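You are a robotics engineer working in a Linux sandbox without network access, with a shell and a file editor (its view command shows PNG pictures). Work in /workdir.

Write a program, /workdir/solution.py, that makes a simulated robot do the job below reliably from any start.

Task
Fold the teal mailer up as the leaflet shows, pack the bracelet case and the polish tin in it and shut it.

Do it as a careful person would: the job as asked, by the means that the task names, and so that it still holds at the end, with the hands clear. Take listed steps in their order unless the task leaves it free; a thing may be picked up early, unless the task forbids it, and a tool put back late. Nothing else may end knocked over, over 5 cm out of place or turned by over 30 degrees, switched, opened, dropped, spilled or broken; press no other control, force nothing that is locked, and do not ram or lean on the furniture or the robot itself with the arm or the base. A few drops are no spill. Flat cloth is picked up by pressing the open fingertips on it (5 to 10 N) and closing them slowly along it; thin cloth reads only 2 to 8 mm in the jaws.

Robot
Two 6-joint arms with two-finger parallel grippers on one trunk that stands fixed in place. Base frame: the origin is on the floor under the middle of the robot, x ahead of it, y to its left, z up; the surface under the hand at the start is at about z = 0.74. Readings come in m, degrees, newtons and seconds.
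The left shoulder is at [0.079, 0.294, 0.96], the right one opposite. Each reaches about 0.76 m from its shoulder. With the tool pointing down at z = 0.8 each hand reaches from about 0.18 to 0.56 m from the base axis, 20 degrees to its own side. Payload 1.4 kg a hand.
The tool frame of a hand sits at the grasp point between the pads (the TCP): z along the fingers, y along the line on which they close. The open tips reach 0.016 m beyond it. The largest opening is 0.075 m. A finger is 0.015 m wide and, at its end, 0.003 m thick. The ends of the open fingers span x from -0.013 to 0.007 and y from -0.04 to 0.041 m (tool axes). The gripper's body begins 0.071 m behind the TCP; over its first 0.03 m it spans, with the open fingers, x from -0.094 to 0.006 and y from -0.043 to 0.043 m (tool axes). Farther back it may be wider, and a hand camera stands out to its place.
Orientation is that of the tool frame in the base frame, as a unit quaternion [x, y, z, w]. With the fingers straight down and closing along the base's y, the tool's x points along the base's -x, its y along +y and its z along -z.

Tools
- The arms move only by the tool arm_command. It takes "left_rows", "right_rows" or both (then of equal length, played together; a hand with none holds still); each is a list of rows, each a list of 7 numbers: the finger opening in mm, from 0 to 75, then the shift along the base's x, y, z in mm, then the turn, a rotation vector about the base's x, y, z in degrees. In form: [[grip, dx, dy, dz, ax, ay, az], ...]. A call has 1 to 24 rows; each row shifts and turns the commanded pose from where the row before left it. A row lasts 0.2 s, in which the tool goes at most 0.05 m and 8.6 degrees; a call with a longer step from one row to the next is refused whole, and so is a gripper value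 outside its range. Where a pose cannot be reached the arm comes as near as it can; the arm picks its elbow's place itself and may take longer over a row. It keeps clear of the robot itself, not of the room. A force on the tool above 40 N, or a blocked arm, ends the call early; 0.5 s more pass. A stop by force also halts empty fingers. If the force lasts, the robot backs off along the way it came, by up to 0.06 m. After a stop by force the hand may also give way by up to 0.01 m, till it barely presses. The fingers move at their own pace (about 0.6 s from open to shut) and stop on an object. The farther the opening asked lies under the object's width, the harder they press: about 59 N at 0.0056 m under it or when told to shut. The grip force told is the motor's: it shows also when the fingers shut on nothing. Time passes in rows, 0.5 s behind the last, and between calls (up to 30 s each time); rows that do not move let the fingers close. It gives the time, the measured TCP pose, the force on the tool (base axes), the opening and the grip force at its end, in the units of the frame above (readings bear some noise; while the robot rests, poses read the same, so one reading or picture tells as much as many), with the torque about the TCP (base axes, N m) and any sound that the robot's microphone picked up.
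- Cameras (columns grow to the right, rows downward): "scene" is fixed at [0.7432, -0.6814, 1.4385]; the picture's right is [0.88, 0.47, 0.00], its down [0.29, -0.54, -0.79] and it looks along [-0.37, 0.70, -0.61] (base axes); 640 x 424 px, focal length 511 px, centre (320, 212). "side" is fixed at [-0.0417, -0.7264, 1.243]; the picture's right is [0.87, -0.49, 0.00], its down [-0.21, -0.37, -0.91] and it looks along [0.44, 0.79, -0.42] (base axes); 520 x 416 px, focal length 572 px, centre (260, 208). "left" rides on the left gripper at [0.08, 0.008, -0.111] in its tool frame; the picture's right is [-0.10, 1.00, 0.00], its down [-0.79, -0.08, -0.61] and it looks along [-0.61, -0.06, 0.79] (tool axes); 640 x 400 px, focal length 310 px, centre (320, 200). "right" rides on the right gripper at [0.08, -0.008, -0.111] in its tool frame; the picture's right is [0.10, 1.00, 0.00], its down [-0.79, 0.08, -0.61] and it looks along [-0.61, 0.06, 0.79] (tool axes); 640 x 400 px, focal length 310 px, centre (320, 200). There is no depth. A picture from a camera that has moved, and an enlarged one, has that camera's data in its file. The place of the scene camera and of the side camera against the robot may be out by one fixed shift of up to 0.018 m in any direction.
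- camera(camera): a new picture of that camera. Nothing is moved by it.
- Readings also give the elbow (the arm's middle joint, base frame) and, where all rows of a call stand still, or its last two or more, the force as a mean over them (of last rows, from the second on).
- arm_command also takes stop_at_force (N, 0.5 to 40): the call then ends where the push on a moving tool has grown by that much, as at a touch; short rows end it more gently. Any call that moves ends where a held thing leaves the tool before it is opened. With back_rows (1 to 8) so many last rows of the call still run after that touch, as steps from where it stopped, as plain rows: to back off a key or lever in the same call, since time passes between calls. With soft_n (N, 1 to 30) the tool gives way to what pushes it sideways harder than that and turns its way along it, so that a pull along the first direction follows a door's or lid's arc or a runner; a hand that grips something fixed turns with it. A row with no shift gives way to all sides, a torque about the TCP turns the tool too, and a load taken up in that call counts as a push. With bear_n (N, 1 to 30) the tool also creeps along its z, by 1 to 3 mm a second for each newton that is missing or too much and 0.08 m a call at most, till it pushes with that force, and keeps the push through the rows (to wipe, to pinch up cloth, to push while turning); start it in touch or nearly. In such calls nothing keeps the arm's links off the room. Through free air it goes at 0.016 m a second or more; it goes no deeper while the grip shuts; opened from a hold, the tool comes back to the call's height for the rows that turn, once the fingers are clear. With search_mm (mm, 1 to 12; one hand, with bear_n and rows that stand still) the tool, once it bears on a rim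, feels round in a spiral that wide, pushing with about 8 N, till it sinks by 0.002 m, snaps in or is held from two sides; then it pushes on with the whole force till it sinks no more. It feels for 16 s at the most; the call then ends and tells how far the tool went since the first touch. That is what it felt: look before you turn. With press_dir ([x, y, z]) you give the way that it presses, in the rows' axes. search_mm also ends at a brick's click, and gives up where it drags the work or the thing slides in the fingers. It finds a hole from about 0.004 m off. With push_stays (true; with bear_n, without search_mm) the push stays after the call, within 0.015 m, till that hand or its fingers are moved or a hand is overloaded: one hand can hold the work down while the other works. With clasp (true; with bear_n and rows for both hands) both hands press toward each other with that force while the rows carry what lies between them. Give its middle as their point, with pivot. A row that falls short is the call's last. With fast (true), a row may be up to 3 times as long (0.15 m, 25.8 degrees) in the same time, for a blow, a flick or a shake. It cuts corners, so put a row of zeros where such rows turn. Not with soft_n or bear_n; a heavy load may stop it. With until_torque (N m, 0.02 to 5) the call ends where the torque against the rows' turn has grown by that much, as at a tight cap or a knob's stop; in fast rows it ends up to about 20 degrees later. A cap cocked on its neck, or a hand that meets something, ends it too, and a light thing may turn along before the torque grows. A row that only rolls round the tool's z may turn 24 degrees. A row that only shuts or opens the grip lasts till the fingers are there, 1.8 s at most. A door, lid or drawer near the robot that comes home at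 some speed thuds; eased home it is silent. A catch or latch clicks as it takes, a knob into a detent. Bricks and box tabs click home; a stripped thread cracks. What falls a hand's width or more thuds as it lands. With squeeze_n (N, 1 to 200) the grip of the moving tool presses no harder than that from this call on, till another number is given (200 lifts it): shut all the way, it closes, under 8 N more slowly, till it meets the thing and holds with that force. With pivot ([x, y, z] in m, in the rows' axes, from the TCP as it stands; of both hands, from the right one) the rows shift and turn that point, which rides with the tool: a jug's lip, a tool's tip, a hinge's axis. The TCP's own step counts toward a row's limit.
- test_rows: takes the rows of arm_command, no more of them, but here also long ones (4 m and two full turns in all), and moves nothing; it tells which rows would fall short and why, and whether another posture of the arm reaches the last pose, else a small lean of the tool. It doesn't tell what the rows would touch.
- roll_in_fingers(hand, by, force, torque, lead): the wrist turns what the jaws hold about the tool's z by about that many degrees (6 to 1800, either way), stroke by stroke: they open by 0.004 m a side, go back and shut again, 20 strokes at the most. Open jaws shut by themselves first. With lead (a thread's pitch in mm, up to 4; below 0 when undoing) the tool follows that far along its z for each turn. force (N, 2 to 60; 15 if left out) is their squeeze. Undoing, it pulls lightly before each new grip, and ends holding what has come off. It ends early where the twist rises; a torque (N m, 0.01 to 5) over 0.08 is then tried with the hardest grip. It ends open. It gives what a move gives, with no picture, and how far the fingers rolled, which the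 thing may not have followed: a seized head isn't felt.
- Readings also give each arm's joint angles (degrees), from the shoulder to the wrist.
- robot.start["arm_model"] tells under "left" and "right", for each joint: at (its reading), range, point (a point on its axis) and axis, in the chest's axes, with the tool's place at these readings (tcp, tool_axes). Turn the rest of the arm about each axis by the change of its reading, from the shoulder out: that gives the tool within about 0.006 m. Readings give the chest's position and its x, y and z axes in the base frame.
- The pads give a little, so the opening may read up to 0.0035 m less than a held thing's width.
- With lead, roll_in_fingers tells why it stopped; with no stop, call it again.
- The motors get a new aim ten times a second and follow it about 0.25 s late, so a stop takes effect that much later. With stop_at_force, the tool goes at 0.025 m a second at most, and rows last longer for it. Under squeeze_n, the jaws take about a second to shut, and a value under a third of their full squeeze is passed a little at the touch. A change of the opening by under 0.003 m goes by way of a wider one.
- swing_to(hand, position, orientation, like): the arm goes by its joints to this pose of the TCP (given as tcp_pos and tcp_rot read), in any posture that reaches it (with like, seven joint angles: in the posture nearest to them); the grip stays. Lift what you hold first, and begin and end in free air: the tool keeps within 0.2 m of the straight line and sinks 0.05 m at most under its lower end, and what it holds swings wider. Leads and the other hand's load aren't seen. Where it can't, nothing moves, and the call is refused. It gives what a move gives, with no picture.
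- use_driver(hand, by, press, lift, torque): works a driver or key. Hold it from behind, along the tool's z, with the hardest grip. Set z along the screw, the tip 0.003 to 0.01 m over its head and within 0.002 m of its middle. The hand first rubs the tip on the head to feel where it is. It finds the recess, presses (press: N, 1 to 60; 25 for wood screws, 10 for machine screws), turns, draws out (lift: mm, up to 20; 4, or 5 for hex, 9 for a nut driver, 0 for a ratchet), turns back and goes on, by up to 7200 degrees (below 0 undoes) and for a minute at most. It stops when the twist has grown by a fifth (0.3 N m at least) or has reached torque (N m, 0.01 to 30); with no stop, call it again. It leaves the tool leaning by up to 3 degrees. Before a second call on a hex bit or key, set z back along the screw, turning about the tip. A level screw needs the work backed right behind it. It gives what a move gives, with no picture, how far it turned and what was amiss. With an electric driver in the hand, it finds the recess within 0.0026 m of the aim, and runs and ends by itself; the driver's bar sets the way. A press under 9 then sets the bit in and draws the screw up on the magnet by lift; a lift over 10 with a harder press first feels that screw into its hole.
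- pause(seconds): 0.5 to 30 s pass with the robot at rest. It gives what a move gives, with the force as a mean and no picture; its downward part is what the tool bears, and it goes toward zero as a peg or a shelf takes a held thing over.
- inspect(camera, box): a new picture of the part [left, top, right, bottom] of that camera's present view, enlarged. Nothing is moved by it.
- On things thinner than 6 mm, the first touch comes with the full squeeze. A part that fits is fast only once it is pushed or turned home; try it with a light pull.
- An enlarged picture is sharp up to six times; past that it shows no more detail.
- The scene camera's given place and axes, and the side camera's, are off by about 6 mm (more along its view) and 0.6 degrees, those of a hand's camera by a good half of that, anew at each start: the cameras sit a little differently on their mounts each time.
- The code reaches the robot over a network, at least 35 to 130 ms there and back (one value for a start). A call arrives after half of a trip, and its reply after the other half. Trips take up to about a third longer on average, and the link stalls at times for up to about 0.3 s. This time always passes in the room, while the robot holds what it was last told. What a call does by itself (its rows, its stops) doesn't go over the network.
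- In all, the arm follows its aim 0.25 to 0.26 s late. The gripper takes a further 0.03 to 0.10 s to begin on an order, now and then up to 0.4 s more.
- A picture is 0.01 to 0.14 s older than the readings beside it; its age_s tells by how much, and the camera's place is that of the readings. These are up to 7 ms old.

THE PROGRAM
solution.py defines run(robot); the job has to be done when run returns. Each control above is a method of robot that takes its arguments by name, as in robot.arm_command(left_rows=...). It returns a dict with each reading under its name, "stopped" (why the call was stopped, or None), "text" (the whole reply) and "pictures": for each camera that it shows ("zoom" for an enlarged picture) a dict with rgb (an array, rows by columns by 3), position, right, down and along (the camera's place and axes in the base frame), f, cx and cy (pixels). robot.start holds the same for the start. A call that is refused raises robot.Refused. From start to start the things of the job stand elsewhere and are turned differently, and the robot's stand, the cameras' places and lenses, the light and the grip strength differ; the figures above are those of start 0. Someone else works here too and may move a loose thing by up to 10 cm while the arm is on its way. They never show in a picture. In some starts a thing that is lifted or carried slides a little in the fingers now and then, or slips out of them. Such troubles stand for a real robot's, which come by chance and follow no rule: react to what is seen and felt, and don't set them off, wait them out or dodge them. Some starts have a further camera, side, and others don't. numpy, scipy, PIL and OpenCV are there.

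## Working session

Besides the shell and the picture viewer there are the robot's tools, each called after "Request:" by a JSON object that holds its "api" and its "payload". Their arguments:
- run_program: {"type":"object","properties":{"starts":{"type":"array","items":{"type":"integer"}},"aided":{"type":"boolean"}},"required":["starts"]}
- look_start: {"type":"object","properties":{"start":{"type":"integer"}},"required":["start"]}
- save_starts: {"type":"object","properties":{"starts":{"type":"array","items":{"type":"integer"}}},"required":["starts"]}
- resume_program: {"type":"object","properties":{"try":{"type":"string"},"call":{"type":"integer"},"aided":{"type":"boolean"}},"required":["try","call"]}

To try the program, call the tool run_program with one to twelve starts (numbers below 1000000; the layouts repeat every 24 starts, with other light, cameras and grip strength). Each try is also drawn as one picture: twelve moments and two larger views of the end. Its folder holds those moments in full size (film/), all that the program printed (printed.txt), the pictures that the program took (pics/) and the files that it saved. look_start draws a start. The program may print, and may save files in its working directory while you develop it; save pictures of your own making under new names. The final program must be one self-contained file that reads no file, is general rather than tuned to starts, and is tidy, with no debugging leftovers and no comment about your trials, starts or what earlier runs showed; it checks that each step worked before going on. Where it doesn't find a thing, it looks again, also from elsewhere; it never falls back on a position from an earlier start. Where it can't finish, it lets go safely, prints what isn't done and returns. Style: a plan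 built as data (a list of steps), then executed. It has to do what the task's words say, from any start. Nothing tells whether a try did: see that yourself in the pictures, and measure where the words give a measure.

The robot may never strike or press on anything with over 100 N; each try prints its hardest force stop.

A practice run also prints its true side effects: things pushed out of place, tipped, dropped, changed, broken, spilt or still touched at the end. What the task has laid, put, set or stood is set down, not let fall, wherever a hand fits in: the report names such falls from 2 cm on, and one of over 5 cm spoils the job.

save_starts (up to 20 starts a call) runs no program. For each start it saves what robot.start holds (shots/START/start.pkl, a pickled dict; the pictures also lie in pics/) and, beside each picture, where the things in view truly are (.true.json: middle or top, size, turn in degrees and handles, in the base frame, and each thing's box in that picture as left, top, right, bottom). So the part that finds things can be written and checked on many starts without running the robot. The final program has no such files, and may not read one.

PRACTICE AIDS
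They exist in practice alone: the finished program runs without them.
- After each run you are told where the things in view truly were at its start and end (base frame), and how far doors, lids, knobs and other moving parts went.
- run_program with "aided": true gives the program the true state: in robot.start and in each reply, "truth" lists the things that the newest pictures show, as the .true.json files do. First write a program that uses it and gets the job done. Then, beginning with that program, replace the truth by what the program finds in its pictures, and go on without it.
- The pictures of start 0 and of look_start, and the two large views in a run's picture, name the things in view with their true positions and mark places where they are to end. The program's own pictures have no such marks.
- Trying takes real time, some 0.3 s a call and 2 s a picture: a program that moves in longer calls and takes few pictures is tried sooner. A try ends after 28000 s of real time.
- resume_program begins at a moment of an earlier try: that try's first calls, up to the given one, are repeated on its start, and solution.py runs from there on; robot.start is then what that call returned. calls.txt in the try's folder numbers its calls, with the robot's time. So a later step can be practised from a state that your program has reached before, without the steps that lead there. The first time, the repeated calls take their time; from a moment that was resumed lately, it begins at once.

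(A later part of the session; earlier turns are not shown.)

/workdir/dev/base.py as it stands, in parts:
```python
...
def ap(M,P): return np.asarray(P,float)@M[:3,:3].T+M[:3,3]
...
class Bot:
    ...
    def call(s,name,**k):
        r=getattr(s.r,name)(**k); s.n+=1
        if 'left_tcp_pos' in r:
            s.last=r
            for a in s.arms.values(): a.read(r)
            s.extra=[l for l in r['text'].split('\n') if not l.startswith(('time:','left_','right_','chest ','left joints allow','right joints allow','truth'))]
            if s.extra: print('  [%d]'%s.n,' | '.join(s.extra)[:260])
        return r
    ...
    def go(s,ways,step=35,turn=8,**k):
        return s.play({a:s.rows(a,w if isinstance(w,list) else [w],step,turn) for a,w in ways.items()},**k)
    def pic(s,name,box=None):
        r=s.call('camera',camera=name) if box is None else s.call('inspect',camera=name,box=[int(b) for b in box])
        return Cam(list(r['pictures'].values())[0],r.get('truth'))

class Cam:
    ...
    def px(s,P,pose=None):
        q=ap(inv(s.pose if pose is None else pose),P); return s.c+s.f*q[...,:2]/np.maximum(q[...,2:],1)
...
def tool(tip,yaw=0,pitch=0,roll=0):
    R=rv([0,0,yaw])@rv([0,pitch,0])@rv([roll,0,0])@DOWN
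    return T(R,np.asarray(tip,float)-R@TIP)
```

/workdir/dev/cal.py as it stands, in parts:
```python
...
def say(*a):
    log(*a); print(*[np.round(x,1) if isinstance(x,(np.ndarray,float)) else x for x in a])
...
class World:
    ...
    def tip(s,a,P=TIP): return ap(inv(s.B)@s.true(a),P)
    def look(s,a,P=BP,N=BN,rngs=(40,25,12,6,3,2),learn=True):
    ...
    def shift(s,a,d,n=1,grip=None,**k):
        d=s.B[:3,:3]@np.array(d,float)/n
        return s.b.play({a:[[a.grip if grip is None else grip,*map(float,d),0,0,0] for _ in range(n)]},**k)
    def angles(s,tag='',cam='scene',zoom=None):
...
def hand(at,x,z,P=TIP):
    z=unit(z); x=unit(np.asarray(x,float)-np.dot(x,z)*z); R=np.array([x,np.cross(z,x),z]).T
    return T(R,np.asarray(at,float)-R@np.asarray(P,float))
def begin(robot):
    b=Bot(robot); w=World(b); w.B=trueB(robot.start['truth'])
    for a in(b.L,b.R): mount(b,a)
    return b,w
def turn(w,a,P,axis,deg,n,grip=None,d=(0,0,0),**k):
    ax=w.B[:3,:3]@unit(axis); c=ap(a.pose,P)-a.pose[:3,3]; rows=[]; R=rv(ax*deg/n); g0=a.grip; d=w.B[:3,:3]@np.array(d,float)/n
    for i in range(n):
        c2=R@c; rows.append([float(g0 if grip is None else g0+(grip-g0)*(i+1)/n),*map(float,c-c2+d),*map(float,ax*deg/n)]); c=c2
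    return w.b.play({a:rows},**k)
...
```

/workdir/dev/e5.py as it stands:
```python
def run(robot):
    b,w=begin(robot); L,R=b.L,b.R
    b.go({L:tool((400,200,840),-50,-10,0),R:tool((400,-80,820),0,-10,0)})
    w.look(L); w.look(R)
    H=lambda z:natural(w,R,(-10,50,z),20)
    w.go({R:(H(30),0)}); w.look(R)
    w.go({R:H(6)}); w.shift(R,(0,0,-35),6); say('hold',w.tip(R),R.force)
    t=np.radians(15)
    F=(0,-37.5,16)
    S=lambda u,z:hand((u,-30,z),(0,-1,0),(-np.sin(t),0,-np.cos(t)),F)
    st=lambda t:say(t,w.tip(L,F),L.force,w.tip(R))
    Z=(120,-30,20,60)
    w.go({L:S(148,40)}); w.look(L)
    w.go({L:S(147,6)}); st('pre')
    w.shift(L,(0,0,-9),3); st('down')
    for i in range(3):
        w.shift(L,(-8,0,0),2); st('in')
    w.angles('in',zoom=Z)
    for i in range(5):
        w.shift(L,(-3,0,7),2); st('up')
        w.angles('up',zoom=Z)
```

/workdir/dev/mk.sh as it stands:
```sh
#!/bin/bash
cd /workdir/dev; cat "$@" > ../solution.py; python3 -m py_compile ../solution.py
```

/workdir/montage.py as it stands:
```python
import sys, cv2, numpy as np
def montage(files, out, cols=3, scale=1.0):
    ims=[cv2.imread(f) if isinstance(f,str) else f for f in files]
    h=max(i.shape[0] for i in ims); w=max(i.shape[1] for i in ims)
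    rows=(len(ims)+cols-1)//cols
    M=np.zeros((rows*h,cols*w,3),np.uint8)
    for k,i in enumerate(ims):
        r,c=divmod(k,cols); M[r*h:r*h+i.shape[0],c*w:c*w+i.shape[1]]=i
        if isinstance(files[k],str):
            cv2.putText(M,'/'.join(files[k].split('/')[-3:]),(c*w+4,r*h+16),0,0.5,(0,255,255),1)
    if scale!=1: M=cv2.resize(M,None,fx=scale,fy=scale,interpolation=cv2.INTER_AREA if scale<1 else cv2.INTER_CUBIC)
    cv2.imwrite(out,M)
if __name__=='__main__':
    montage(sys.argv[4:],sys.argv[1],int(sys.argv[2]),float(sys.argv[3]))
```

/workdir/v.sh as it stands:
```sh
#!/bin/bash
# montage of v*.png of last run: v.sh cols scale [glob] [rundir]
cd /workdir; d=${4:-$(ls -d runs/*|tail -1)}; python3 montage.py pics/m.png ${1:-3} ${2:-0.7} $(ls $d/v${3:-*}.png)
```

Request:
{"api": "run_program", "payload": {"starts": [0]}}

```text
start 0: the program ran to its end; ended at 14 s after 12 calls; force stops 0; side effects: none; picture: runs/011_start0/film.png
truly, at the start (base frame, m): teal mailer middle [0.433, 0.014, 0.741], turned 171.0 degrees; bracelet case middle [0.419, 0.403, 0.748], turned 59.0 degrees; teal mailer inside top [0.433, 0.013, 0.742], turned 171.0 degrees; polish tin middle [0.448, -0.279, 0.75], turned -34.0 degrees; teal mailer right front ear middle [0.334, 0.122, 0.741], turned to -0.0 degrees (shut 90.0, open 0.0); teal mailer inner wall middle [0.457, 0.166, 0.741], turned to -0.0 degrees (shut 90.0, open 0.0); teal mailer wall top middle [0.452, 0.136, 0.741], turned to -0.0 degrees (shut 90.0, open 0.0); teal mailer front wall middle [0.447, 0.106, 0.741], turned to -0.0 degrees (shut 90.0, open 0.0); teal mailer right side middle [0.32, 0.031, 0.741], turned to -0.0 degrees (shut 90.0, open 0.0); teal mailer left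 front ear middle [0.56, 0.087, 0.741], turned to -0.0 degrees (shut 90.0, open 0.0); copper face plate middle [0.45, -0.6, 0.747], turned -90.0 degrees; teal mailer right back ear middle [0.306, -0.059, 0.741], turned to 0.0 degrees (shut 90.0, open 0.0); teal mailer lid flap middle [0.393, -0.251, 0.741], turned to -0.0 degrees (shut 90.0, open 0.0); teal mailer back wall middle [0.419, -0.078, 0.741], turned to -0.0 degrees (shut 90.0, open 0.0); teal mailer left side middle [0.547, -0.004, 0.741], turned to 0.0 degrees (shut 90.0, open 0.0); teal mailer right lid wing middle [0.302, -0.155, 0.741], turned to 0.0 degrees (shut 90.0, open 0.0)
truly, at the end (base frame, m): teal mailer middle [0.433, 0.014, 0.741], turned 171.0 degrees; bracelet case middle [0.419, 0.403, 0.748], turned 59.0 degrees; teal mailer inside top [0.433, 0.013, 0.742], turned 171.0 degrees; polish tin middle [0.448, -0.279, 0.75], turned -34.0 degrees; teal mailer back wall middle [0.419, -0.078, 0.741], turned to -0.0 degrees (shut 90.0, open 0.0); teal mailer right back ear middle [0.306, -0.059, 0.741], turned to 0.0 degrees (shut 90.0, open 0.0); teal mailer inner wall middle [0.457, 0.166, 0.741], turned to -0.0 degrees (shut 90.0, open 0.0); teal mailer right front ear middle [0.334, 0.122, 0.741], turned to -0.0 degrees (shut 90.0, open 0.0); teal mailer wall top middle [0.452, 0.136, 0.741], turned to -0.0 degrees (shut 90.0, open 0.0); teal mailer right side middle [0.32, 0.031, 0.741], turned to -0.0 degrees (shut 90.0, open 0.0); teal mailer front wall middle [0.447, 0.106, 0.741], turned to -0.0 degrees (shut 90.0, open 0.0); teal mailer lid middle [0.406, -0.167, 0.741], turned to 0.0 degrees (shut 90.0, open 0.0); teal mailer right lid wing middle [0.302, -0.155, 0.741], turned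 to 0.0 degrees (shut 90.0, open 0.0); teal mailer left back ear middle [0.532, -0.094, 0.741], turned to 0.0 degrees (shut 90.0, open 0.0); teal mailer left side middle [0.547, -0.004, 0.741], turned to 0.0 degrees (shut 90.0, open 0.0); teal mailer left lid wing middle [0.508, -0.186, 0.741], turned to 0.0 degrees (shut 90.0, open 0.0)
truly, parts that move: teal mailer right front ear turns from 90 (shut) to 0 (open) degrees: -0 at the start, -0 to -0 on the way, -0 at the end; teal mailer inner wall turns from 90 (shut) to 0 (open) degrees: -0 at the start, -0 to -0 on the way, -0 at the end; teal mailer wall top turns from 90 (shut) to 0 (open) degrees: -0 at the start, -0 to -0 on the way, -0 at the end; teal mailer front wall turns from 90 (shut) to 0 (open) degrees: -0 at the start, -0 to -0 on the way, -0 at the end; teal mailer right side turns from 90 (shut) to 0 (open) degrees: -0 at the start, -0 to -0 on the way, -0 at the end; teal mailer left front ear turns from 90 (shut) to 0 (open) degrees: -0 at the start, -0 to -0 on the way, -0 at the end; teal mailer right back ear turns from 90 (shut) to 0 (open) degrees: 0 at the start, 0 to 0 on the way, 0 at the end; teal mailer lid flap turns from 90 (shut) to 0 (open) degrees: -0 at the start, -0 to -0 on the way, -0 at the end
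yaw0 vs yaw0, from dy=230 step10 left hand would fall short: row 10, 11, 12, 13, 14, 15, 16, 17, 18, 19, 20, 21, 22, 23, 24 (row 10: the arm would meet the other arm; short by 0.008 m and 0.0 degrees; no clear posture reaches the last pose from here)
yaw-90 left hand would fall short: row 10, 11, 12, 13, 14, 15, 16, 17, 18, 19, 20, 21, 22, 23, 24 (row 10: the arm would meet the other arm; short by 0.01 m and 0.0 degrees; no clear posture reaches the last pose from here; it does with the tool turned by [21.0, -21.0, 0.0] degrees about the base axes)
yaw0 roll-30 left hand would fall short: row 19, 20, 21, 22, 23, 24 (row 19: the arm would meet the other arm; short by 0.008 m and 0.0 degrees; no clear posture reaches the last pose from here; it does with the tool turned by [-30.0, 0.0, 0.0] degrees about the base axes)
both roll30 every row is in reach
both roll30 open every row is in reach
R roll30 L0 left hand would fall short: row 20, 21, 22, 23, 24 (row 20: the arm would meet the other arm; short by 0.009 m and 0.0 degrees; no clear posture reaches the last pose from here; it does with the tool turned by [-30.0, 0.0, 0.0] degrees about the base axes)
[377.9 -30.3 784.5] [377.4 -57.7 782.2]
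w: [0.231, 0.1848, 1.144]
right_tcp_pos: [0.3774, -0.0577, 0.7822]
right_tcp_rot: [0.002, 0.967, 0.255, -0.005]
right_wrist_force: [2.2, 0.3, -0.9]
right_wrist_torque: [-0.04, 0.03, -0.03]
right_width: 0.0
right_grasp_force: 45.0
right_joint angles: [23.8, 39.8, 0.0, 104.5, 23.3, 62.9, 27.1]
right_elbow: [0.2314, -0.2261, 1.1644]
left joints allow a turn about the tool's z of: [160.0, -80.0]
chest position: [-0.0001, 0.0001, 0.9601]
chest axes: [[1.0, 0.0, 0.0], [0.0, 1.0, 0.0], [0.0, 0.0, 1.0]]
```

```bash
cd /workdir; cat $(ls -d runs/*|tail -1)/printed.txt | head -8; ./v.sh 1 1
```

```text
yaw0 vs yaw0, from dy=230 step10 left hand would fall short: row 10, 11, 12, 13, 14, 15, 16, 17, 18, 19, 20, 21, 22, 23, 24 (row 10: the arm would meet the other arm; short by 0.008 m and 0.0 degrees; no clear posture reaches the last pose from here)
yaw-90 left hand would fall short: row 10, 11, 12, 13, 14, 15, 16, 17, 18, 19, 20, 21, 22, 23, 24 (row 10: the arm would meet the other arm; short by 0.01 m and 0.0 degrees; no clear posture reaches the last pose from here; it does with the tool turned by [21.0, -21.0, 0.0] degrees about the base axes)
yaw0 roll-30 left hand would fall short: row 19, 20, 21, 22, 23, 24 (row 19: the arm would meet the other arm; short by 0.008 m and 0.0 degrees; no clear posture reaches the last pose from here; it does with the tool turned by [-30.0, 0.0, 0.0] degrees about the base axes)
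both roll30 every row is in reach
both roll30 open every row is in reach
R roll30 L0 left hand would fall short: row 20, 21, 22, 23, 24 (row 20: the arm would meet the other arm; short by 0.009 m and 0.0 degrees; no clear posture reaches the last pose from here; it does with the tool turned by [-30.0, 0.0, 0.0] degrees about the base axes)
[377.9 -30.3 784.5] [377.4 -57.7 782.2]
w: [0.231, 0.1848, 1.144]
```

View /workdir/pics/m.png

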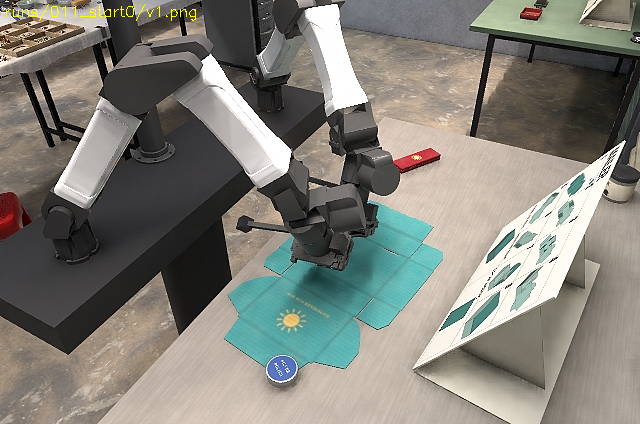

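```bash
cd /workdir/dev
sed -i 's/natural(w,R,(-10,50,z),20)/natural(w,R,(10,90,z),25)/; s/hand((u,-30,z)/hand((u,-45,z)/' e5.py; ./mk.sh base.py vis0.py cal.py e5.py
```

```text
(no output)
```

Request:
{"api": "run_program", "payload": {"starts": [20], "aided": true}}

```text
start 20: the program ran to its end; ended at 21 s after 27 calls; force stops 0; side effects: post mailer back is still touched; picture: runs/012_start20/film.png
truly, at the start (base frame, m): teal mailer middle [0.469, 0.075, 0.741], turned 174.0 degrees; bracelet case middle [0.567, 0.364, 0.748], turned 168.0 degrees; teal mailer inside top [0.469, 0.074, 0.742], turned 174.0 degrees; polish tin middle [0.384, -0.29, 0.748], turned 31.0 degrees; teal mailer right lid wing middle [0.347, -0.1, 0.741], turned to 0.0 degrees (shut 90.0, open 0.0); teal mailer right back ear middle [0.346, -0.005, 0.741], turned to 0.0 degrees (shut 90.0, open 0.0); teal mailer lid middle [0.451, -0.107, 0.741], turned to -0.0 degrees (shut 90.0, open 0.0); teal mailer right side middle [0.355, 0.086, 0.741], turned to -0.0 degrees (shut 90.0, open 0.0); teal mailer lid flap middle [0.442, -0.192, 0.741], turned to -0.0 degrees (shut 90.0, open 0.0); teal mailer back wall middle [0.46, -0.018, 0.741], turned to -0.0 degrees (shut 90.0, open 0.0); teal mailer right front ear middle [0.364, 0.178, 0.741], turned to -0.0 degrees (shut 90.0, open 0.0); teal mailer left lid wing middle [0.554, -0.12, 0.741], turned to 0.0 degrees (shut 90.0, open 0.0); teal mailer left back ear middle [0.574, -0.027, 0.741], turned to 0.0 degrees (shut 90.0, open 0.0); teal mailer inner wall middle [0.484, 0.229, 0.741], turned to -0.0 degrees (shut 90.0, open 0.0); teal mailer front wall middle [0.478, 0.168, 0.741], turned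 to -0.0 degrees (shut 90.0, open 0.0); teal mailer wall top middle [0.481, 0.199, 0.741], turned to -0.0 degrees (shut 90.0, open 0.0)
truly, at the end (base frame, m): teal mailer middle [0.48, 0.081, 0.741], turned 173.0 degrees; bracelet case middle [0.567, 0.364, 0.748], turned 168.0 degrees; teal mailer inside top [0.48, 0.08, 0.742], turned 173.0 degrees; polish tin middle [0.384, -0.29, 0.748], turned 31.0 degrees; teal mailer back wall middle [0.469, -0.011, 0.741], turned to 0.0 degrees (shut 90.0, open 0.0); teal mailer right side middle [0.366, 0.095, 0.741], turned to 0.1 degrees (shut 90.0, open 0.0); teal mailer right front ear middle [0.378, 0.186, 0.741], turned to -0.0 degrees (shut 90.0, open 0.0); teal mailer lid middle [0.458, -0.1, 0.741], turned to 0.0 degrees (shut 90.0, open 0.0); teal mailer right back ear middle [0.356, 0.004, 0.741], turned to 0.1 degrees (shut 90.0, open 0.0); teal mailer front wall middle [0.492, 0.174, 0.741], turned to -0.0 degrees (shut 90.0, open 0.0); teal mailer right lid wing middle [0.354, -0.091, 0.741], turned to 0.1 degrees (shut 90.0, open 0.0); teal mailer left back ear middle [0.582, -0.024, 0.741], turned to 0.1 degrees (shut 90.0, open 0.0); teal mailer wall top middle [0.495, 0.204, 0.741], turned to 0.0 degrees (shut 90.0, open 0.0); teal mailer left lid wing middle [0.561, -0.116, 0.741], turned to 0.1 degrees (shut 90.0, open 0.0); teal mailer inner wall middle [0.499, 0.235, 0.741], turned to 0.0 degrees (shut 90.0, open 0.0); teal mailer left side middle [0.594, 0.067, 0.741], turned to 0.0 degrees (shut 90.0, open 0.0)
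truly, parts that move: teal mailer right lid wing turns from 90 (shut) to 0 (open) degrees: 0 at the start, 0 to 0.1 on the way, 0.1 at the end; teal mailer right back ear turns from 90 (shut) to 0 (open) degrees: 0 at the start, 0 to 0.1 on the way, 0.1 at the end; teal mailer lid turns from 90 (shut) to 0 (open) degrees: -0 at the start, -0 to 0.1 on the way, 0 at the end; teal mailer right side turns from 90 (shut) to 0 (open) degrees: -0 at the start, -0 to 0.1 on the way, 0.1 at the end; teal mailer lid flap turns from 90 (shut) to 0 (open) degrees: -0 at the start, -0 to -0 on the way, -0 at the end; teal mailer back wall turns from 90 (shut) to 0 (open) degrees: -0 at the start, -0 to -0 on the way, 0 at the end; teal mailer right front ear turns from 90 (shut) to 0 (open) degrees: -0 at the start, -0 to -0 on the way, -0 at the end; teal mailer left lid wing turns from 90 (shut) to 0 (open) degrees: 0 at the start, 0 to 0.1 on the way, 0.1 at the end
hold [ 5.5 85.8  4. ] [-6.1 -5.7 14.6]
pre [145.7 -43.9   7.5] [ 0.2 -1.1  2.8] [ 5.3 85.7  4.1]
down [145.7 -43.8   1.7] [ 0.  -0.9  4.7] [ 5.3 85.5  4.1]
in [145.5 -44.5   1.5] [-3.1  0.   4.5] [ 5.2 85.4  4. ]
in [144.8 -44.6   1.5] [-6.1  0.2  1.9] [ 5.1 85.4  4. ]
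in [144.9 -44.8   1.1] [-7.9  2.2  6.5] [ 5.1 85.3  4.1]
17 in {} (array([-3., -3.,  0.]), 174.0, 0)
up [124.4 -45.3   5.6] [-2.1  0.2  1.2] [-0.1 80.7  4.3]
19 up {} (array([-10.,  -7.,   0.]), 173.0, 0)
up [118.3 -43.6  10.1] [-0.7 -0.4 -0.7] [-0.1 80.7  4.3]
21 up {} (array([-10.,  -7.,   0.]), 173.0, 0)
up [117.  -44.1  15.4] [ 1.1 -2.7 -3.7] [-0.2 80.7  4.2]
23 up {} (array([-10.,  -7.,   0.]), 173.0, 0)
up [113.8 -44.1  21.9] [-0.1 -0.2 -1.4] [-0.2 80.6  4.3]
25 up {} (array([-10.,  -7.,   0.]), 173.0, 0)
up [111.2 -44.2  28.8] [-0.8 -0.5 -1.2] [-0.2 80.6  4.3]
27 up {} (array([-10.,  -7.,   0.]), 173.0, 0)
```

```bash
cd /workdir/dev
cat > e4.py <<'E'
def run(robot):
    b,w=begin(robot); L,R=b.L,b.R
    b.go({L:tool((400,200,840),-50,-10,0)})
    w.look(L)
    F=lambda s:(0,s*L.width/2,16)
    S=lambda z:hand((148,-30,z),(0,-1,0),(-.02,0,-1),(0,-37.5,16))
    st=lambda t:say(t,w.tip(L,F(-1)),w.tip(L,F(1)),L.force,L.width,b.last['left_grasp_force'])
    Z=(120,-30,10,50)
    for press,sq,ang,n in((35,10,24,3),(35,10,24,8)):
        w.go({L:(S(40),75)},squeeze_n=200); w.look(L)
        w.go({L:S(6)}); st('pre')
        w.shift(L,(0,0,-press),4); st('down')
        w.shift(L,(0,0,0),5,grip=64); st('close')
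        w.shift(L,(0,0,0),3,grip=40,squeeze_n=sq); st('squeeze')
        turn(w,L,F(1),(0,-1,0),ang,n); st('roll'); w.angles('roll',zoom=Z)
        b.call('pause',seconds=2); st('wait'); w.angles('wait',zoom=Z)
        w.shift(L,(0,0,press),4); w.shift(L,(0,0,20),3,grip=75); w.angles('away',zoom=Z)
E
./mk.sh base.py vis0.py cal.py e4.py
```

```text
(no output)
```

Request:
{"api": "run_program", "payload": {"starts": [20], "aided": true}}

```text
start 20: the program ran to its end; ended at 43 s after 30 calls; force stops 0; side effects: none; picture: runs/013_start20/film.png
truly, at the start (base frame, m): teal mailer middle [0.469, 0.075, 0.741], turned 174.0 degrees; bracelet case middle [0.567, 0.364, 0.748], turned 168.0 degrees; teal mailer inside top [0.469, 0.074, 0.742], turned 174.0 degrees; polish tin middle [0.384, -0.29, 0.748], turned 31.0 degrees; teal mailer right lid wing middle [0.347, -0.1, 0.741], turned to 0.0 degrees (shut 90.0, open 0.0); teal mailer right back ear middle [0.346, -0.005, 0.741], turned to 0.0 degrees (shut 90.0, open 0.0); teal mailer lid middle [0.451, -0.107, 0.741], turned to -0.0 degrees (shut 90.0, open 0.0); teal mailer right side middle [0.355, 0.086, 0.741], turned to -0.0 degrees (shut 90.0, open 0.0); teal mailer lid flap middle [0.442, -0.192, 0.741], turned to -0.0 degrees (shut 90.0, open 0.0); teal mailer back wall middle [0.46, -0.018, 0.741], turned to -0.0 degrees (shut 90.0, open 0.0); teal mailer right front ear middle [0.364, 0.178, 0.741], turned to -0.0 degrees (shut 90.0, open 0.0); teal mailer left lid wing middle [0.554, -0.12, 0.741], turned to 0.0 degrees (shut 90.0, open 0.0); teal mailer left back ear middle [0.574, -0.027, 0.741], turned to 0.0 degrees (shut 90.0, open 0.0); teal mailer inner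 wall middle [0.484, 0.229, 0.741], turned to -0.0 degrees (shut 90.0, open 0.0); teal mailer front wall middle [0.478, 0.168, 0.741], turned to -0.0 degrees (shut 90.0, open 0.0); teal mailer wall top middle [0.481, 0.199, 0.741], turned to -0.0 degrees (shut 90.0, open 0.0)
truly, at the end (base frame, m): teal mailer middle [0.472, 0.073, 0.741], turned 174.0 degrees; bracelet case middle [0.567, 0.364, 0.748], turned 168.0 degrees; teal mailer inside top [0.472, 0.072, 0.742], turned 174.0 degrees; polish tin middle [0.384, -0.29, 0.748], turned 31.0 degrees; teal mailer right side middle [0.358, 0.085, 0.744], turned to 6.2 degrees (shut 90.0, open 0.0); teal mailer right front ear middle [0.368, 0.176, 0.744], turned to 0.1 degrees (shut 90.0, open 0.0); teal mailer right back ear middle [0.349, -0.006, 0.744], turned to 0.3 degrees (shut 90.0, open 0.0); teal mailer front wall middle [0.481, 0.166, 0.741], turned to 0.0 degrees (shut 90.0, open 0.0); teal mailer wall top middle [0.485, 0.196, 0.741], turned to -0.0 degrees (shut 90.0, open 0.0); teal mailer back wall middle [0.462, -0.02, 0.741], turned to 0.0 degrees (shut 90.0, open 0.0); teal mailer inner wall middle [0.488, 0.227, 0.741], turned to -0.0 degrees (shut 90.0, open 0.0); teal mailer right lid wing middle [0.35, -0.102, 0.741], turned to 0.1 degrees (shut 90.0, open 0.0); teal mailer left side middle [0.586, 0.061, 0.741], turned to 0.0 degrees (shut 90.0, open 0.0); teal mailer left front ear middle [0.595, 0.152, 0.741], turned to 0.1 degrees (shut 90.0, open 0.0); teal mailer lid middle [0.453, -0.109, 0.741], turned to -0.0 degrees (shut 90.0, open 0.0); teal mailer left back ear middle [0.576, -0.03, 0.741], turned to 0.3 degrees (shut 90.0, open 0.0)
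truly, parts that move: teal mailer right lid wing turns from 90 (shut) to 0 (open) degrees: 0 at the start, 0 to 0.1 on the way, 0.1 at the end; teal mailer right back ear turns from 90 (shut) to 0 (open) degrees: 0 at the start, 0 to 0.3 on the way, 0.3 at the end; teal mailer lid turns from 90 (shut) to 0 (open) degrees: -0 at the start, -0.1 to -0 on the way, -0 at the end; teal mailer right side turns from 90 (shut) to 0 (open) degrees: -0 at the start, -0 to 6.2 on the way, 6.2 at the end; teal mailer lid flap turns from 90 (shut) to 0 (open) degrees: -0 at the start, -0 to -0 on the way, -0 at the end; teal mailer back wall turns from 90 (shut) to 0 (open) degrees: -0 at the start, -0 to 0.1 on the way, 0 at the end; teal mailer right front ear turns from 90 (shut) to 0 (open) degrees: -0 at the start, -0 to 0.1 on the way, 0.1 at the end; teal mailer left lid wing turns from 90 (shut) to 0 (open) degrees: 0 at the start, 0 to 0 on the way, 0 at the end
pre [147.  -30.7   8.4] [ 72.1 -30.8  10.4] [-0.3  0.   1.7] 74.9 0.1
down [147.1 -32.    1.1] [ 72.2 -32.3   2.6] [-4.7  1.9 18.3] 74.9 0.1
close [141.3 -31.7   1.2] [ 76.5 -31.9   2.8] [-3.5  1.2 17.2] 64.8 4.0
squeeze [139.1 -31.7   1.2] [ 81.5 -32.    2.5] [-4.1  0.4 17.6] 57.6 9.1
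roll [126.8 -31.8  19.3] [ 90.4 -32.3   3.9] [-4.4  2.2  9.8] 39.5 0.0
12 roll {'rs': 3} (array([-2.,  2.,  0.]), 174.0, 0)
wait [126.8 -31.7  19.4] [ 90.4 -32.1   4. ] [-1.6  0.4  9.9] 39.5 0.0
14 wait {'rs': 3} (array([-2.,  2.,  0.]), 174.0, 0)
17 away {'rs': 5} (array([-4.,  2.,  0.]), 174.0, 0)
pre [148.5 -29.3   7.7] [ 73.4 -29.3   9.3] [-1.7 -0.2  0.9] 75.1 0.0
down [147.7 -29.1  -2.3] [ 72.7 -29.    0. ] [-6.6  1.7 16. ] 75.0 0.0
close [141.4 -28.8  -2.4] [ 76.6 -28.9  -0.1] [-4.4  0.5 15. ] 64.9 8.0
squeeze [141.5 -28.9  -2.4] [ 76.8 -28.9  -0.1] [-4.4  0.6 15.5] 64.8 7.3
roll [128.  -28.8  19.1] [ 84.7 -29.2   1.5] [-5.   2.4  5.4] 46.8 0.1
25 roll {'rs': 6} (array([-5.,  2.,  0.]), 174.0, 0)
wait [127.3 -28.3  18.1] [ 86.7 -28.6   1.3] [-0.4 -0.6  8.4] 43.9 0.0
27 wait {'rs': 6} (array([-3.,  2.,  0.]), 174.0, 0)
30 away {'rs': 6} (array([-3.,  2.,  0.]), 174.0, 0)
```

```bash
cd /workdir/dev; cat > e4.py <<'E'
def run(robot):
    b,w=begin(robot); L,R=b.L,b.R
    b.go({L:tool((400,200,840),-50,-10,0)})
    w.look(L)
    F=lambda s:(0,s*L.width/2,16)
    S=lambda z:hand((148,-30,z),(0,-1,0),(-.02,0,-1),(0,-37.5,16))
    def st(t):
        c=b.pic('scene',[380,190,440,235]); cv2.imwrite(f'v{b.n:03d}_{t}.png',c.rgb[...,::-1]); th=c.truth; th=th['things'] if isinstance(th,dict) else th
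        say(t,w.tip(L,F(-1)),w.tip(L,F(1)),L.force,L.width,b.last['left_grasp_force'],[x['now'] for x in th if x['name'].endswith('right side')])
    w.go({L:(S(40),75)},squeeze_n=200); w.look(L)
    w.go({L:S(6)})
    w.shift(L,(0,0,-20),4); st('down')
    for k in range(4):
        w.shift(L,(0,0,0),4,grip=20,squeeze_n=4); st('squeeze')
        for i in range(3):
            turn(w,L,F(1),(0,-1,0),3.5,2); st('roll')
        w.shift(L,(0,0,0),3,grip=L.width+5,squeeze_n=200); st('open')
        turn(w,L,F(1),(0,1,0),10.5,3); st('back')
    w.shift(L,(0,0,0),8,grip=0,squeeze_n=10); st('shut')
E
./mk.sh base.py vis0.py cal.py e4.py
```

```text
(no output)
```

Request:
{"api": "run_program", "payload": {"starts": [20], "aided": true}}

```text
start 20: the program ran to its end; ended at 60 s after 59 calls; force stops 0; side effects: post mailer right side is still touched; picture: runs/014_start20/film.png
truly, at the start (base frame, m): teal mailer middle [0.469, 0.075, 0.741], turned 174.0 degrees; bracelet case middle [0.567, 0.364, 0.748], turned 168.0 degrees; teal mailer inside top [0.469, 0.074, 0.742], turned 174.0 degrees; polish tin middle [0.384, -0.29, 0.748], turned 31.0 degrees; teal mailer right lid wing middle [0.347, -0.1, 0.741], turned to 0.0 degrees (shut 90.0, open 0.0); teal mailer right back ear middle [0.346, -0.005, 0.741], turned to 0.0 degrees (shut 90.0, open 0.0); teal mailer lid middle [0.451, -0.107, 0.741], turned to -0.0 degrees (shut 90.0, open 0.0); teal mailer right side middle [0.355, 0.086, 0.741], turned to -0.0 degrees (shut 90.0, open 0.0); teal mailer lid flap middle [0.442, -0.192, 0.741], turned to -0.0 degrees (shut 90.0, open 0.0); teal mailer back wall middle [0.46, -0.018, 0.741], turned to -0.0 degrees (shut 90.0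, open 0.0); teal mailer right front ear middle [0.364, 0.178, 0.741], turned to -0.0 degrees (shut 90.0, open 0.0); teal mailer left lid wing middle [0.554, -0.12, 0.741], turned to 0.0 degrees (shut 90.0, open 0.0); teal mailer left back ear middle [0.574, -0.027, 0.741], turned to 0.0 degrees (shut 90.0, open 0.0); teal mailer inner wall middle [0.484, 0.229, 0.741], turned to -0.0 degrees (shut 90.0, open 0.0); teal mailer front wall middle [0.478, 0.168, 0.741], turned to -0.0 degrees (shut 90.0, open 0.0); teal mailer wall top middle [0.481, 0.199, 0.741], turned to -0.0 degrees (shut 90.0, open 0.0)
truly, at the end (base frame, m): teal mailer middle [0.478, 0.073, 0.741], turned 174.0 degrees; bracelet case middle [0.567, 0.364, 0.748], turned 168.0 degrees; teal mailer inside top [0.477, 0.072, 0.742], turned 174.0 degrees; polish tin middle [0.384, -0.29, 0.748], turned 31.0 degrees; teal mailer right side middle [0.364, 0.084, 0.741], turned to -0.0 degrees (shut 90.0, open 0.0); teal mailer right front ear middle [0.373, 0.176, 0.741], turned to 0.2 degrees (shut 90.0, open 0.0); teal mailer right back ear middle [0.355, -0.007, 0.741], turned to 0.1 degrees (shut 90.0, open 0.0); teal mailer front wall middle [0.487, 0.166, 0.741], turned to 0.0 degrees (shut 90.0, open 0.0); teal mailer wall top middle [0.49, 0.197, 0.741], turned to -0.0 degrees (shut 90.0, open 0.0); teal mailer back wall middle [0.468, -0.02, 0.741], turned to 0.0 degrees (shut 90.0, open 0.0); teal mailer inner wall middle [0.493, 0.227, 0.741], turned to -0.0 degrees (shut 90.0, open 0.0); teal mailer right lid wing middle [0.356, -0.102, 0.741], turned to 0.1 degrees (shut 90.0, open 0.0); teal mailer left side middle [0.592, 0.062, 0.741], turned to 0.0 degrees (shut 90.0, open 0.0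); teal mailer lid middle [0.46, -0.109, 0.741], turned to -0.0 degrees (shut 90.0, open 0.0); teal mailer left front ear middle [0.6, 0.153, 0.741], turned to 0.0 degrees (shut 90.0, open 0.0); teal mailer left back ear middle [0.582, -0.029, 0.741], turned to 0.1 degrees (shut 90.0, open 0.0)
truly, parts that move: teal mailer right lid wing turns from 90 (shut) to 0 (open) degrees: 0 at the start, 0 to 0.1 on the way, 0.1 at the end; teal mailer right back ear turns from 90 (shut) to 0 (open) degrees: 0 at the start, 0 to 0.1 on the way, 0.1 at the end; teal mailer lid turns from 90 (shut) to 0 (open) degrees: -0 at the start, -0 to -0 on the way, -0 at the end; teal mailer right side turns from 90 (shut) to 0 (open) degrees: -0 at the start, -0.1 to 11.6 on the way, -0 at the end; teal mailer lid flap turns from 90 (shut) to 0 (open) degrees: -0 at the start, -0 to -0 on the way, -0 at the end; teal mailer back wall turns from 90 (shut) to 0 (open) degrees: -0 at the start, -0 to -0 on the way, 0 at the end; teal mailer right front ear turns from 90 (shut) to 0 (open) degrees: -0 at the start, -0 to 0.2 on the way, 0.2 at the end; teal mailer left lid wing turns from 90 (shut) to 0 (open) degrees: 0 at the start, 0 to 0 on the way, 0 at the end
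down [146.3 -32.    3.1] [ 71.6 -32.1   5. ] [-2.2 -0.3  9.8] 74.8 0.1 [0.0]
squeeze [140.8 -31.1   3.3] [ 76.2 -31.4   4.9] [-2.6  0.8  9.5] 64.6 4.2 [0.3]
roll [140.8 -31.4   6. ] [ 76.4 -31.9   4.9] [-3.8  1.4  7.6] 64.5 4.3 [3.0]
roll [140.6 -31.6  10.2] [ 76.8 -32.    5. ] [-4.6  1.6  6.9] 64.0 3.8 [7.2]
roll [140.1 -31.8  14.7] [ 76.9 -32.2   5.4] [-5.3  1.9  7.5] 63.9 3.0 [11.6]
open [144.2 -31.8  15.5] [ 76.3 -32.3   5.1] [-2.2 -0.2  8.7] 68.7 0.0 [0.0]
back [144.  -31.6   3.6] [ 75.3 -31.9   5. ] [-1.9 -1.8 10.5] 68.7 0.0 [0.0]
squeeze [140.  -31.5   3.3] [ 79.2 -31.6   5. ] [-1.6  0.1 10.1] 60.8 5.8 [0.3]
roll [140.  -31.7   6.8] [ 79.7 -31.8   5. ] [-4.3  1.2  7.6] 60.3 5.3 [3.7]
roll [140.2 -32.1   9.8] [ 79.6 -32.2   4.9] [-6.6  2.7  9.7] 60.8 5.1 [7.1]
roll [139.7 -32.1  13.8] [ 79.9 -32.2   5.1] [-3.7  1.8  8. ] 60.4 4.2 [10.9]
open [143.3 -32.1  15.6] [ 79.  -32.3   5.2] [-3.2  1.   8.3] 65.1 0.1 [0.0]
back [143.4 -31.3   3.8] [ 78.5 -31.7   5. ] [-1.7 -1.2 10.9] 65.0 0.1 [0.0]
squeeze [140.1 -31.3   3.3] [ 79.5 -31.5   5. ] [-1.6 -0.5 10.1] 60.6 7.0 [0.0]
roll [140.  -31.2   6.1] [ 79.6 -31.6   4.7] [-4.7  1.8  7.9] 60.5 5.9 [3.0]
roll [139.6 -31.4   9.8] [ 79.6 -31.8   4.7] [-3.5  0.3  8.5] 60.2 5.5 [6.9]
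roll [128.8 -30.7  12.1] [ 82.4 -31.1   5.5] [ 1.4 -2.   6.9] 46.9 0.1 [0.0]
open [134.  -30.2  13.1] [ 83.2 -30.7   5.2] [-1.9  0.3  8.4] 51.4 0.1 [0.1]
back [134.4 -28.7   4.9] [ 82.7 -28.8   6.1] [ 2.1 -3.1  9.7] 51.7 0.2 [-0.1]
squeeze [124.2 -30.7   5. ] [104.2 -30.8   5.2] [-1.4 -0.4 10.2] 20.0 1.3 [-0.1]
roll [123.8 -30.4   5.8] [104.3 -30.5   5. ] [-4.2  0.9  9.1] 19.5 0.0 [-0.0]
roll [124.1 -31.    7.1] [104.5 -31.1   4.9] [-4.6  1.3  9.5] 19.7 0.1 [-0.0]
roll [124.2 -30.9   8.3] [104.7 -31.1   5.1] [-4.2  1.2  8.2] 19.7 0.1 [-0.0]
open [127.7 -30.9   9.4] [103.4 -31.2   5.1] [-2.8  0.1  9. ] 24.7 0.0 [-0.0]
back [127.5 -30.4   5.2] [102.8 -30.6   5.2] [-1.4 -1.1  8.7] 24.7 0.1 [-0.0]
shut [113.2 -29.9   4.9] [113.1 -29.9   4.9] [-2.4 -0.  10.6] 0.1 13.4 [-0.0]
```

```bash
cd /workdir/dev
cat >> cal.py <<'E'
def now(b,name,box=None,tag='',cam='scene'):
    c=b.pic(cam,box); cv2.imwrite(f'v{b.n:03d}_{tag}.png',c.rgb[...,::-1]); th=c.truth; th=th['things'] if isinstance(th,dict) else th
    return [x['now'] for n in name for x in th if x['name']=='teal mailer '+n]
def zbox(w,P,half,cam='scene'):
    p=Cam(w.b.r.start['pictures'][cam]).px(ap(w.B,P)); return [max(0,p[0]-half),max(0,p[1]-half*.66),min(640 if cam=='scene' else 520,p[0]+half),min(416,p[1]+half*.66)]
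E
cat > e7.py <<'E'
def run(robot):
    b,w=begin(robot); L,R=b.L,b.R; a=R
    b.go({R:tool((380,-130,840),50,-10,0),L:tool((330,350,930))})
    w.look(a)
    # near side u=+86, tool x=+v -> y = z x x = (0,0,-1)x(0,1,0)=(1,0,0): outer finger is +y
    O=lambda:(0,a.width/2,16); I=lambda:(0,-a.width/2-1.5,16)
    S=lambda z:hand((146.5,20,z),(0,1,0),(-.02,0,-1),(0,37.5,16))
    def st(t):
        say(t,w.tip(a,O()),w.tip(a,I()),a.force,a.width,b.last[a.side+'_grasp_force'],now(b,['right side','right back ear'],zbox(w,(100,20,30),70),t))
    w.go({a:(S(40),75)}); w.look(a)
    w.go({a:S(6)})
    w.shift(a,(0,0,-35),4); st('down')
    for k in range(3):
        w.shift(a,(0,0,0),4,grip=5,squeeze_n=4); st('squeeze')
        turn(w,a,I(),(0,-1,0),36,6); st('roll')
        g=a.width; w.shift(a,(0,0,0),3,grip=min(75,g+12),squeeze_n=200,); st('open')
        turn(w,a,I(),(0,1,0),36,6); st('back')
    w.shift(a,(0,0,0),8,grip=0,squeeze_n=10); st('shut')
    w.shift(a,(0,0,35),3); w.shift(a,(0,0,0),3,grip=75); st('free')
E
./mk.sh base.py vis0.py cal.py e7.py
```

```text
(no output)
```

Request:
{"api": "run_program", "payload": {"starts": [22], "aided": true}}

```text
start 22: the program ran to its end; ended at 50 s after 38 calls; force stops 0; side effects: none; picture: runs/015_start22/film.png
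truly, at the start (base frame, m): teal mailer middle [0.39, -0.061, 0.741], turned -179.0 degrees; bracelet case middle [0.285, 0.264, 0.748], turned -115.0 degrees; teal mailer inside top [0.39, -0.062, 0.742], turned -179.0 degrees; polish tin middle [0.242, -0.418, 0.748], turned 7.0 degrees; teal mailer right lid wing middle [0.288, -0.248, 0.741], turned to 0.0 degrees (shut 90.0, open 0.0); teal mailer right front ear middle [0.275, 0.03, 0.741], turned to -0.0 degrees (shut 90.0, open 0.0); teal mailer lid middle [0.392, -0.243, 0.741], turned to -0.0 degrees (shut 90.0, open 0.0); teal mailer wall top middle [0.389, 0.063, 0.741], turned to -0.0 degrees (shut 90.0, open 0.0); teal mailer inner wall middle [0.388, 0.094, 0.741], turned to -0.0 degrees (shut 90.0, open 0.0); teal mailer front wall middle [0.389, 0.033, 0.741], turned to -0.0 degrees (shut 90.0, open 0.0); teal mailer back wall middle [0.391, -0.154, 0.741], turned to -0.0 degrees (shut 90.0, open 0.0); teal mailer right back ear middle [0.276, -0.153, 0.741], turned to 0.0 degrees (shut 90.0, open 0.0); teal mailer lid flap middle [0.392, -0.329, 0.741], turned to -0.0 degrees (shut 90.0, open 0.0); teal mailer right side middle [0.275, -0.062, 0.741], turned to -0.0 degrees (shut 90.0, open 0.0); teal mailer left lid wing middle [0.495, -0.246, 0.741], turned to 0.0 degrees (shut 90.0, open 0.0); teal mailer left back ear middle [0.505, -0.151, 0.741], turned to 0.0 degrees (shut 90.0, open 0.0)
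truly, at the end (base frame, m): teal mailer middle [0.378, -0.057, 0.741], turned -178.0 degrees; bracelet case middle [0.285, 0.264, 0.748], turned -115.0 degrees; teal mailer inside top [0.378, -0.058, 0.742], turned -178.0 degrees; polish tin middle [0.242, -0.418, 0.748], turned 7.0 degrees; teal mailer right side middle [0.264, -0.06, 0.741], turned to -0.0 degrees (shut 90.0, open 0.0); teal mailer right back ear middle [0.266, -0.151, 0.741], turned to 0.3 degrees (shut 90.0, open 0.0); teal mailer right front ear middle [0.261, 0.032, 0.741], turned to 0.3 degrees (shut 90.0, open 0.0); teal mailer back wall middle [0.381, -0.15, 0.741], turned to 0.0 degrees (shut 90.0, open 0.0); teal mailer front wall middle [0.376, 0.037, 0.741], turned to 0.0 degrees (shut 90.0, open 0.0); teal mailer right lid wing middle [0.279, -0.246, 0.741], turned to 0.0 degrees (shut 90.0, open 0.0); teal mailer wall top middle [0.375, 0.067, 0.741], turned to -0.0 degrees (shut 90.0, open 0.0); teal mailer lid middle [0.383, -0.239, 0.741], turned to -0.1 degrees (shut 90.0, open 0.0); teal mailer inner wall middle [0.374, 0.098, 0.741], turned to -0.0 degrees (shut 90.0, open 0.0); teal mailer left side middle [0.493, -0.054, 0.741], turned to 0.0 degrees (shut 90.0, open 0.0); teal mailer left back ear middle [0.495, -0.145, 0.741], turned to 0.2 degrees (shut 90.0, open 0.0); teal mailer left front ear middle [0.49, 0.038, 0.741], turned to 0.1 degrees (shut 90.0, open 0.0)
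truly, parts that move: teal mailer right lid wing turns from 90 (shut) to 0 (open) degrees: 0 at the start, 0 to 0 on the way, 0 at the end; teal mailer right front ear turns from 90 (shut) to 0 (open) degrees: -0 at the start, -0 to 0.3 on the way, 0.3 at the end; teal mailer lid turns from 90 (shut) to 0 (open) degrees: -0 at the start, -0.1 to -0 on the way, -0.1 at the end; teal mailer wall top turns from 90 (shut) to 0 (open) degrees: -0 at the start, -0 to -0 on the way, -0 at the end; teal mailer inner wall turns from 90 (shut) to 0 (open) degrees: -0 at the start, -0 to -0 on the way, -0 at the end; teal mailer front wall turns from 90 (shut) to 0 (open) degrees: -0 at the start, -0 to 0.1 on the way, 0 at the end; teal mailer back wall turns from 90 (shut) to 0 (open) degrees: -0 at the start, -0 to 0.1 on the way, 0 at the end; teal mailer right back ear turns from 90 (shut) to 0 (open) degrees: 0 at the start, 0 to 0.3 on the way, 0.3 at the end
down [145.7  20.   -0.5] [69.4 20.3  1.3] [-4.  -3.1 22.6] 74.8 0.0 [0.0, 0.0]
squeeze [144.9  20.3  -0.5] [70.7 20.6  1.2] [-3.8 -3.  22.8] 72.7 3.9 [0.1, 0.1]
roll [118.4  21.   30.8] [78.  22.1  2.9] [-2.8 -2.7 10.5] 47.6 0.0 [0.1, 0.1]
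open [127.   20.1  37.9] [77.7 21.7  2.5] [ 3.3  1.8 10. ] 59.2 0.2 [0.1, 0.1]
back [135.6  19.1   1.7] [74.8 20.   3. ] [ 0.7  2.  20.6] 59.4 0.0 [-0.1, 0.2]
squeeze [134.7  19.4   1.3] [87.7 20.   1.7] [-1.   0.8 20.2] 45.5 3.5 [-0.1, 0.2]
roll [115.   20.8  18.3] [93.8 21.4  3.2] [-2.  -1.9  8.9] 24.5 0.1 [0.1, 0.2]
open [126.3  24.4  27.5] [96.6 26.1  4.5] [1.6 1.1 0.9] 36.1 0.0 [0.1, 0.2]
back [130.9  23.    2.1] [93.9 23.4  2.1] [-1.3  0.6 16.7] 35.5 0.0 [0.0, 0.2]
squeeze [129.9  23.    1.8] [94.8 23.3  1.9] [-2.2  0.7 17.1] 33.6 5.1 [-0.0, 0.2]
roll [113.   23.6  12.3] [101.6  24.1   4.1] [ 2.2 -0.2  5.9] 12.6 0.0 [0.0, 0.2]
open [125.   22.3  19.8] [104.5  23.4   3.6] [-0.2 -0.   7.9] 24.6 0.0 [0.0, 0.2]
back [127.4  21.5   2.5] [101.3  21.7   2.1] [-1.7  2.5 14.9] 24.6 0.1 [0.1, 0.2]
shut [110.4  20.3   2.1] [108.8  20.3   2.1] [-2.3  0.2 13.6] 0.1 8.6 [0.0, 0.3]
free [145.9  19.5  16.8] [69.8 19.7 18. ] [-1.  -0.5 -0.4] 74.6 0.1 [-0.0, 0.3]
```

```bash
cd /workdir; ./v.sh 5 0.5
```

```text
(no output)
```

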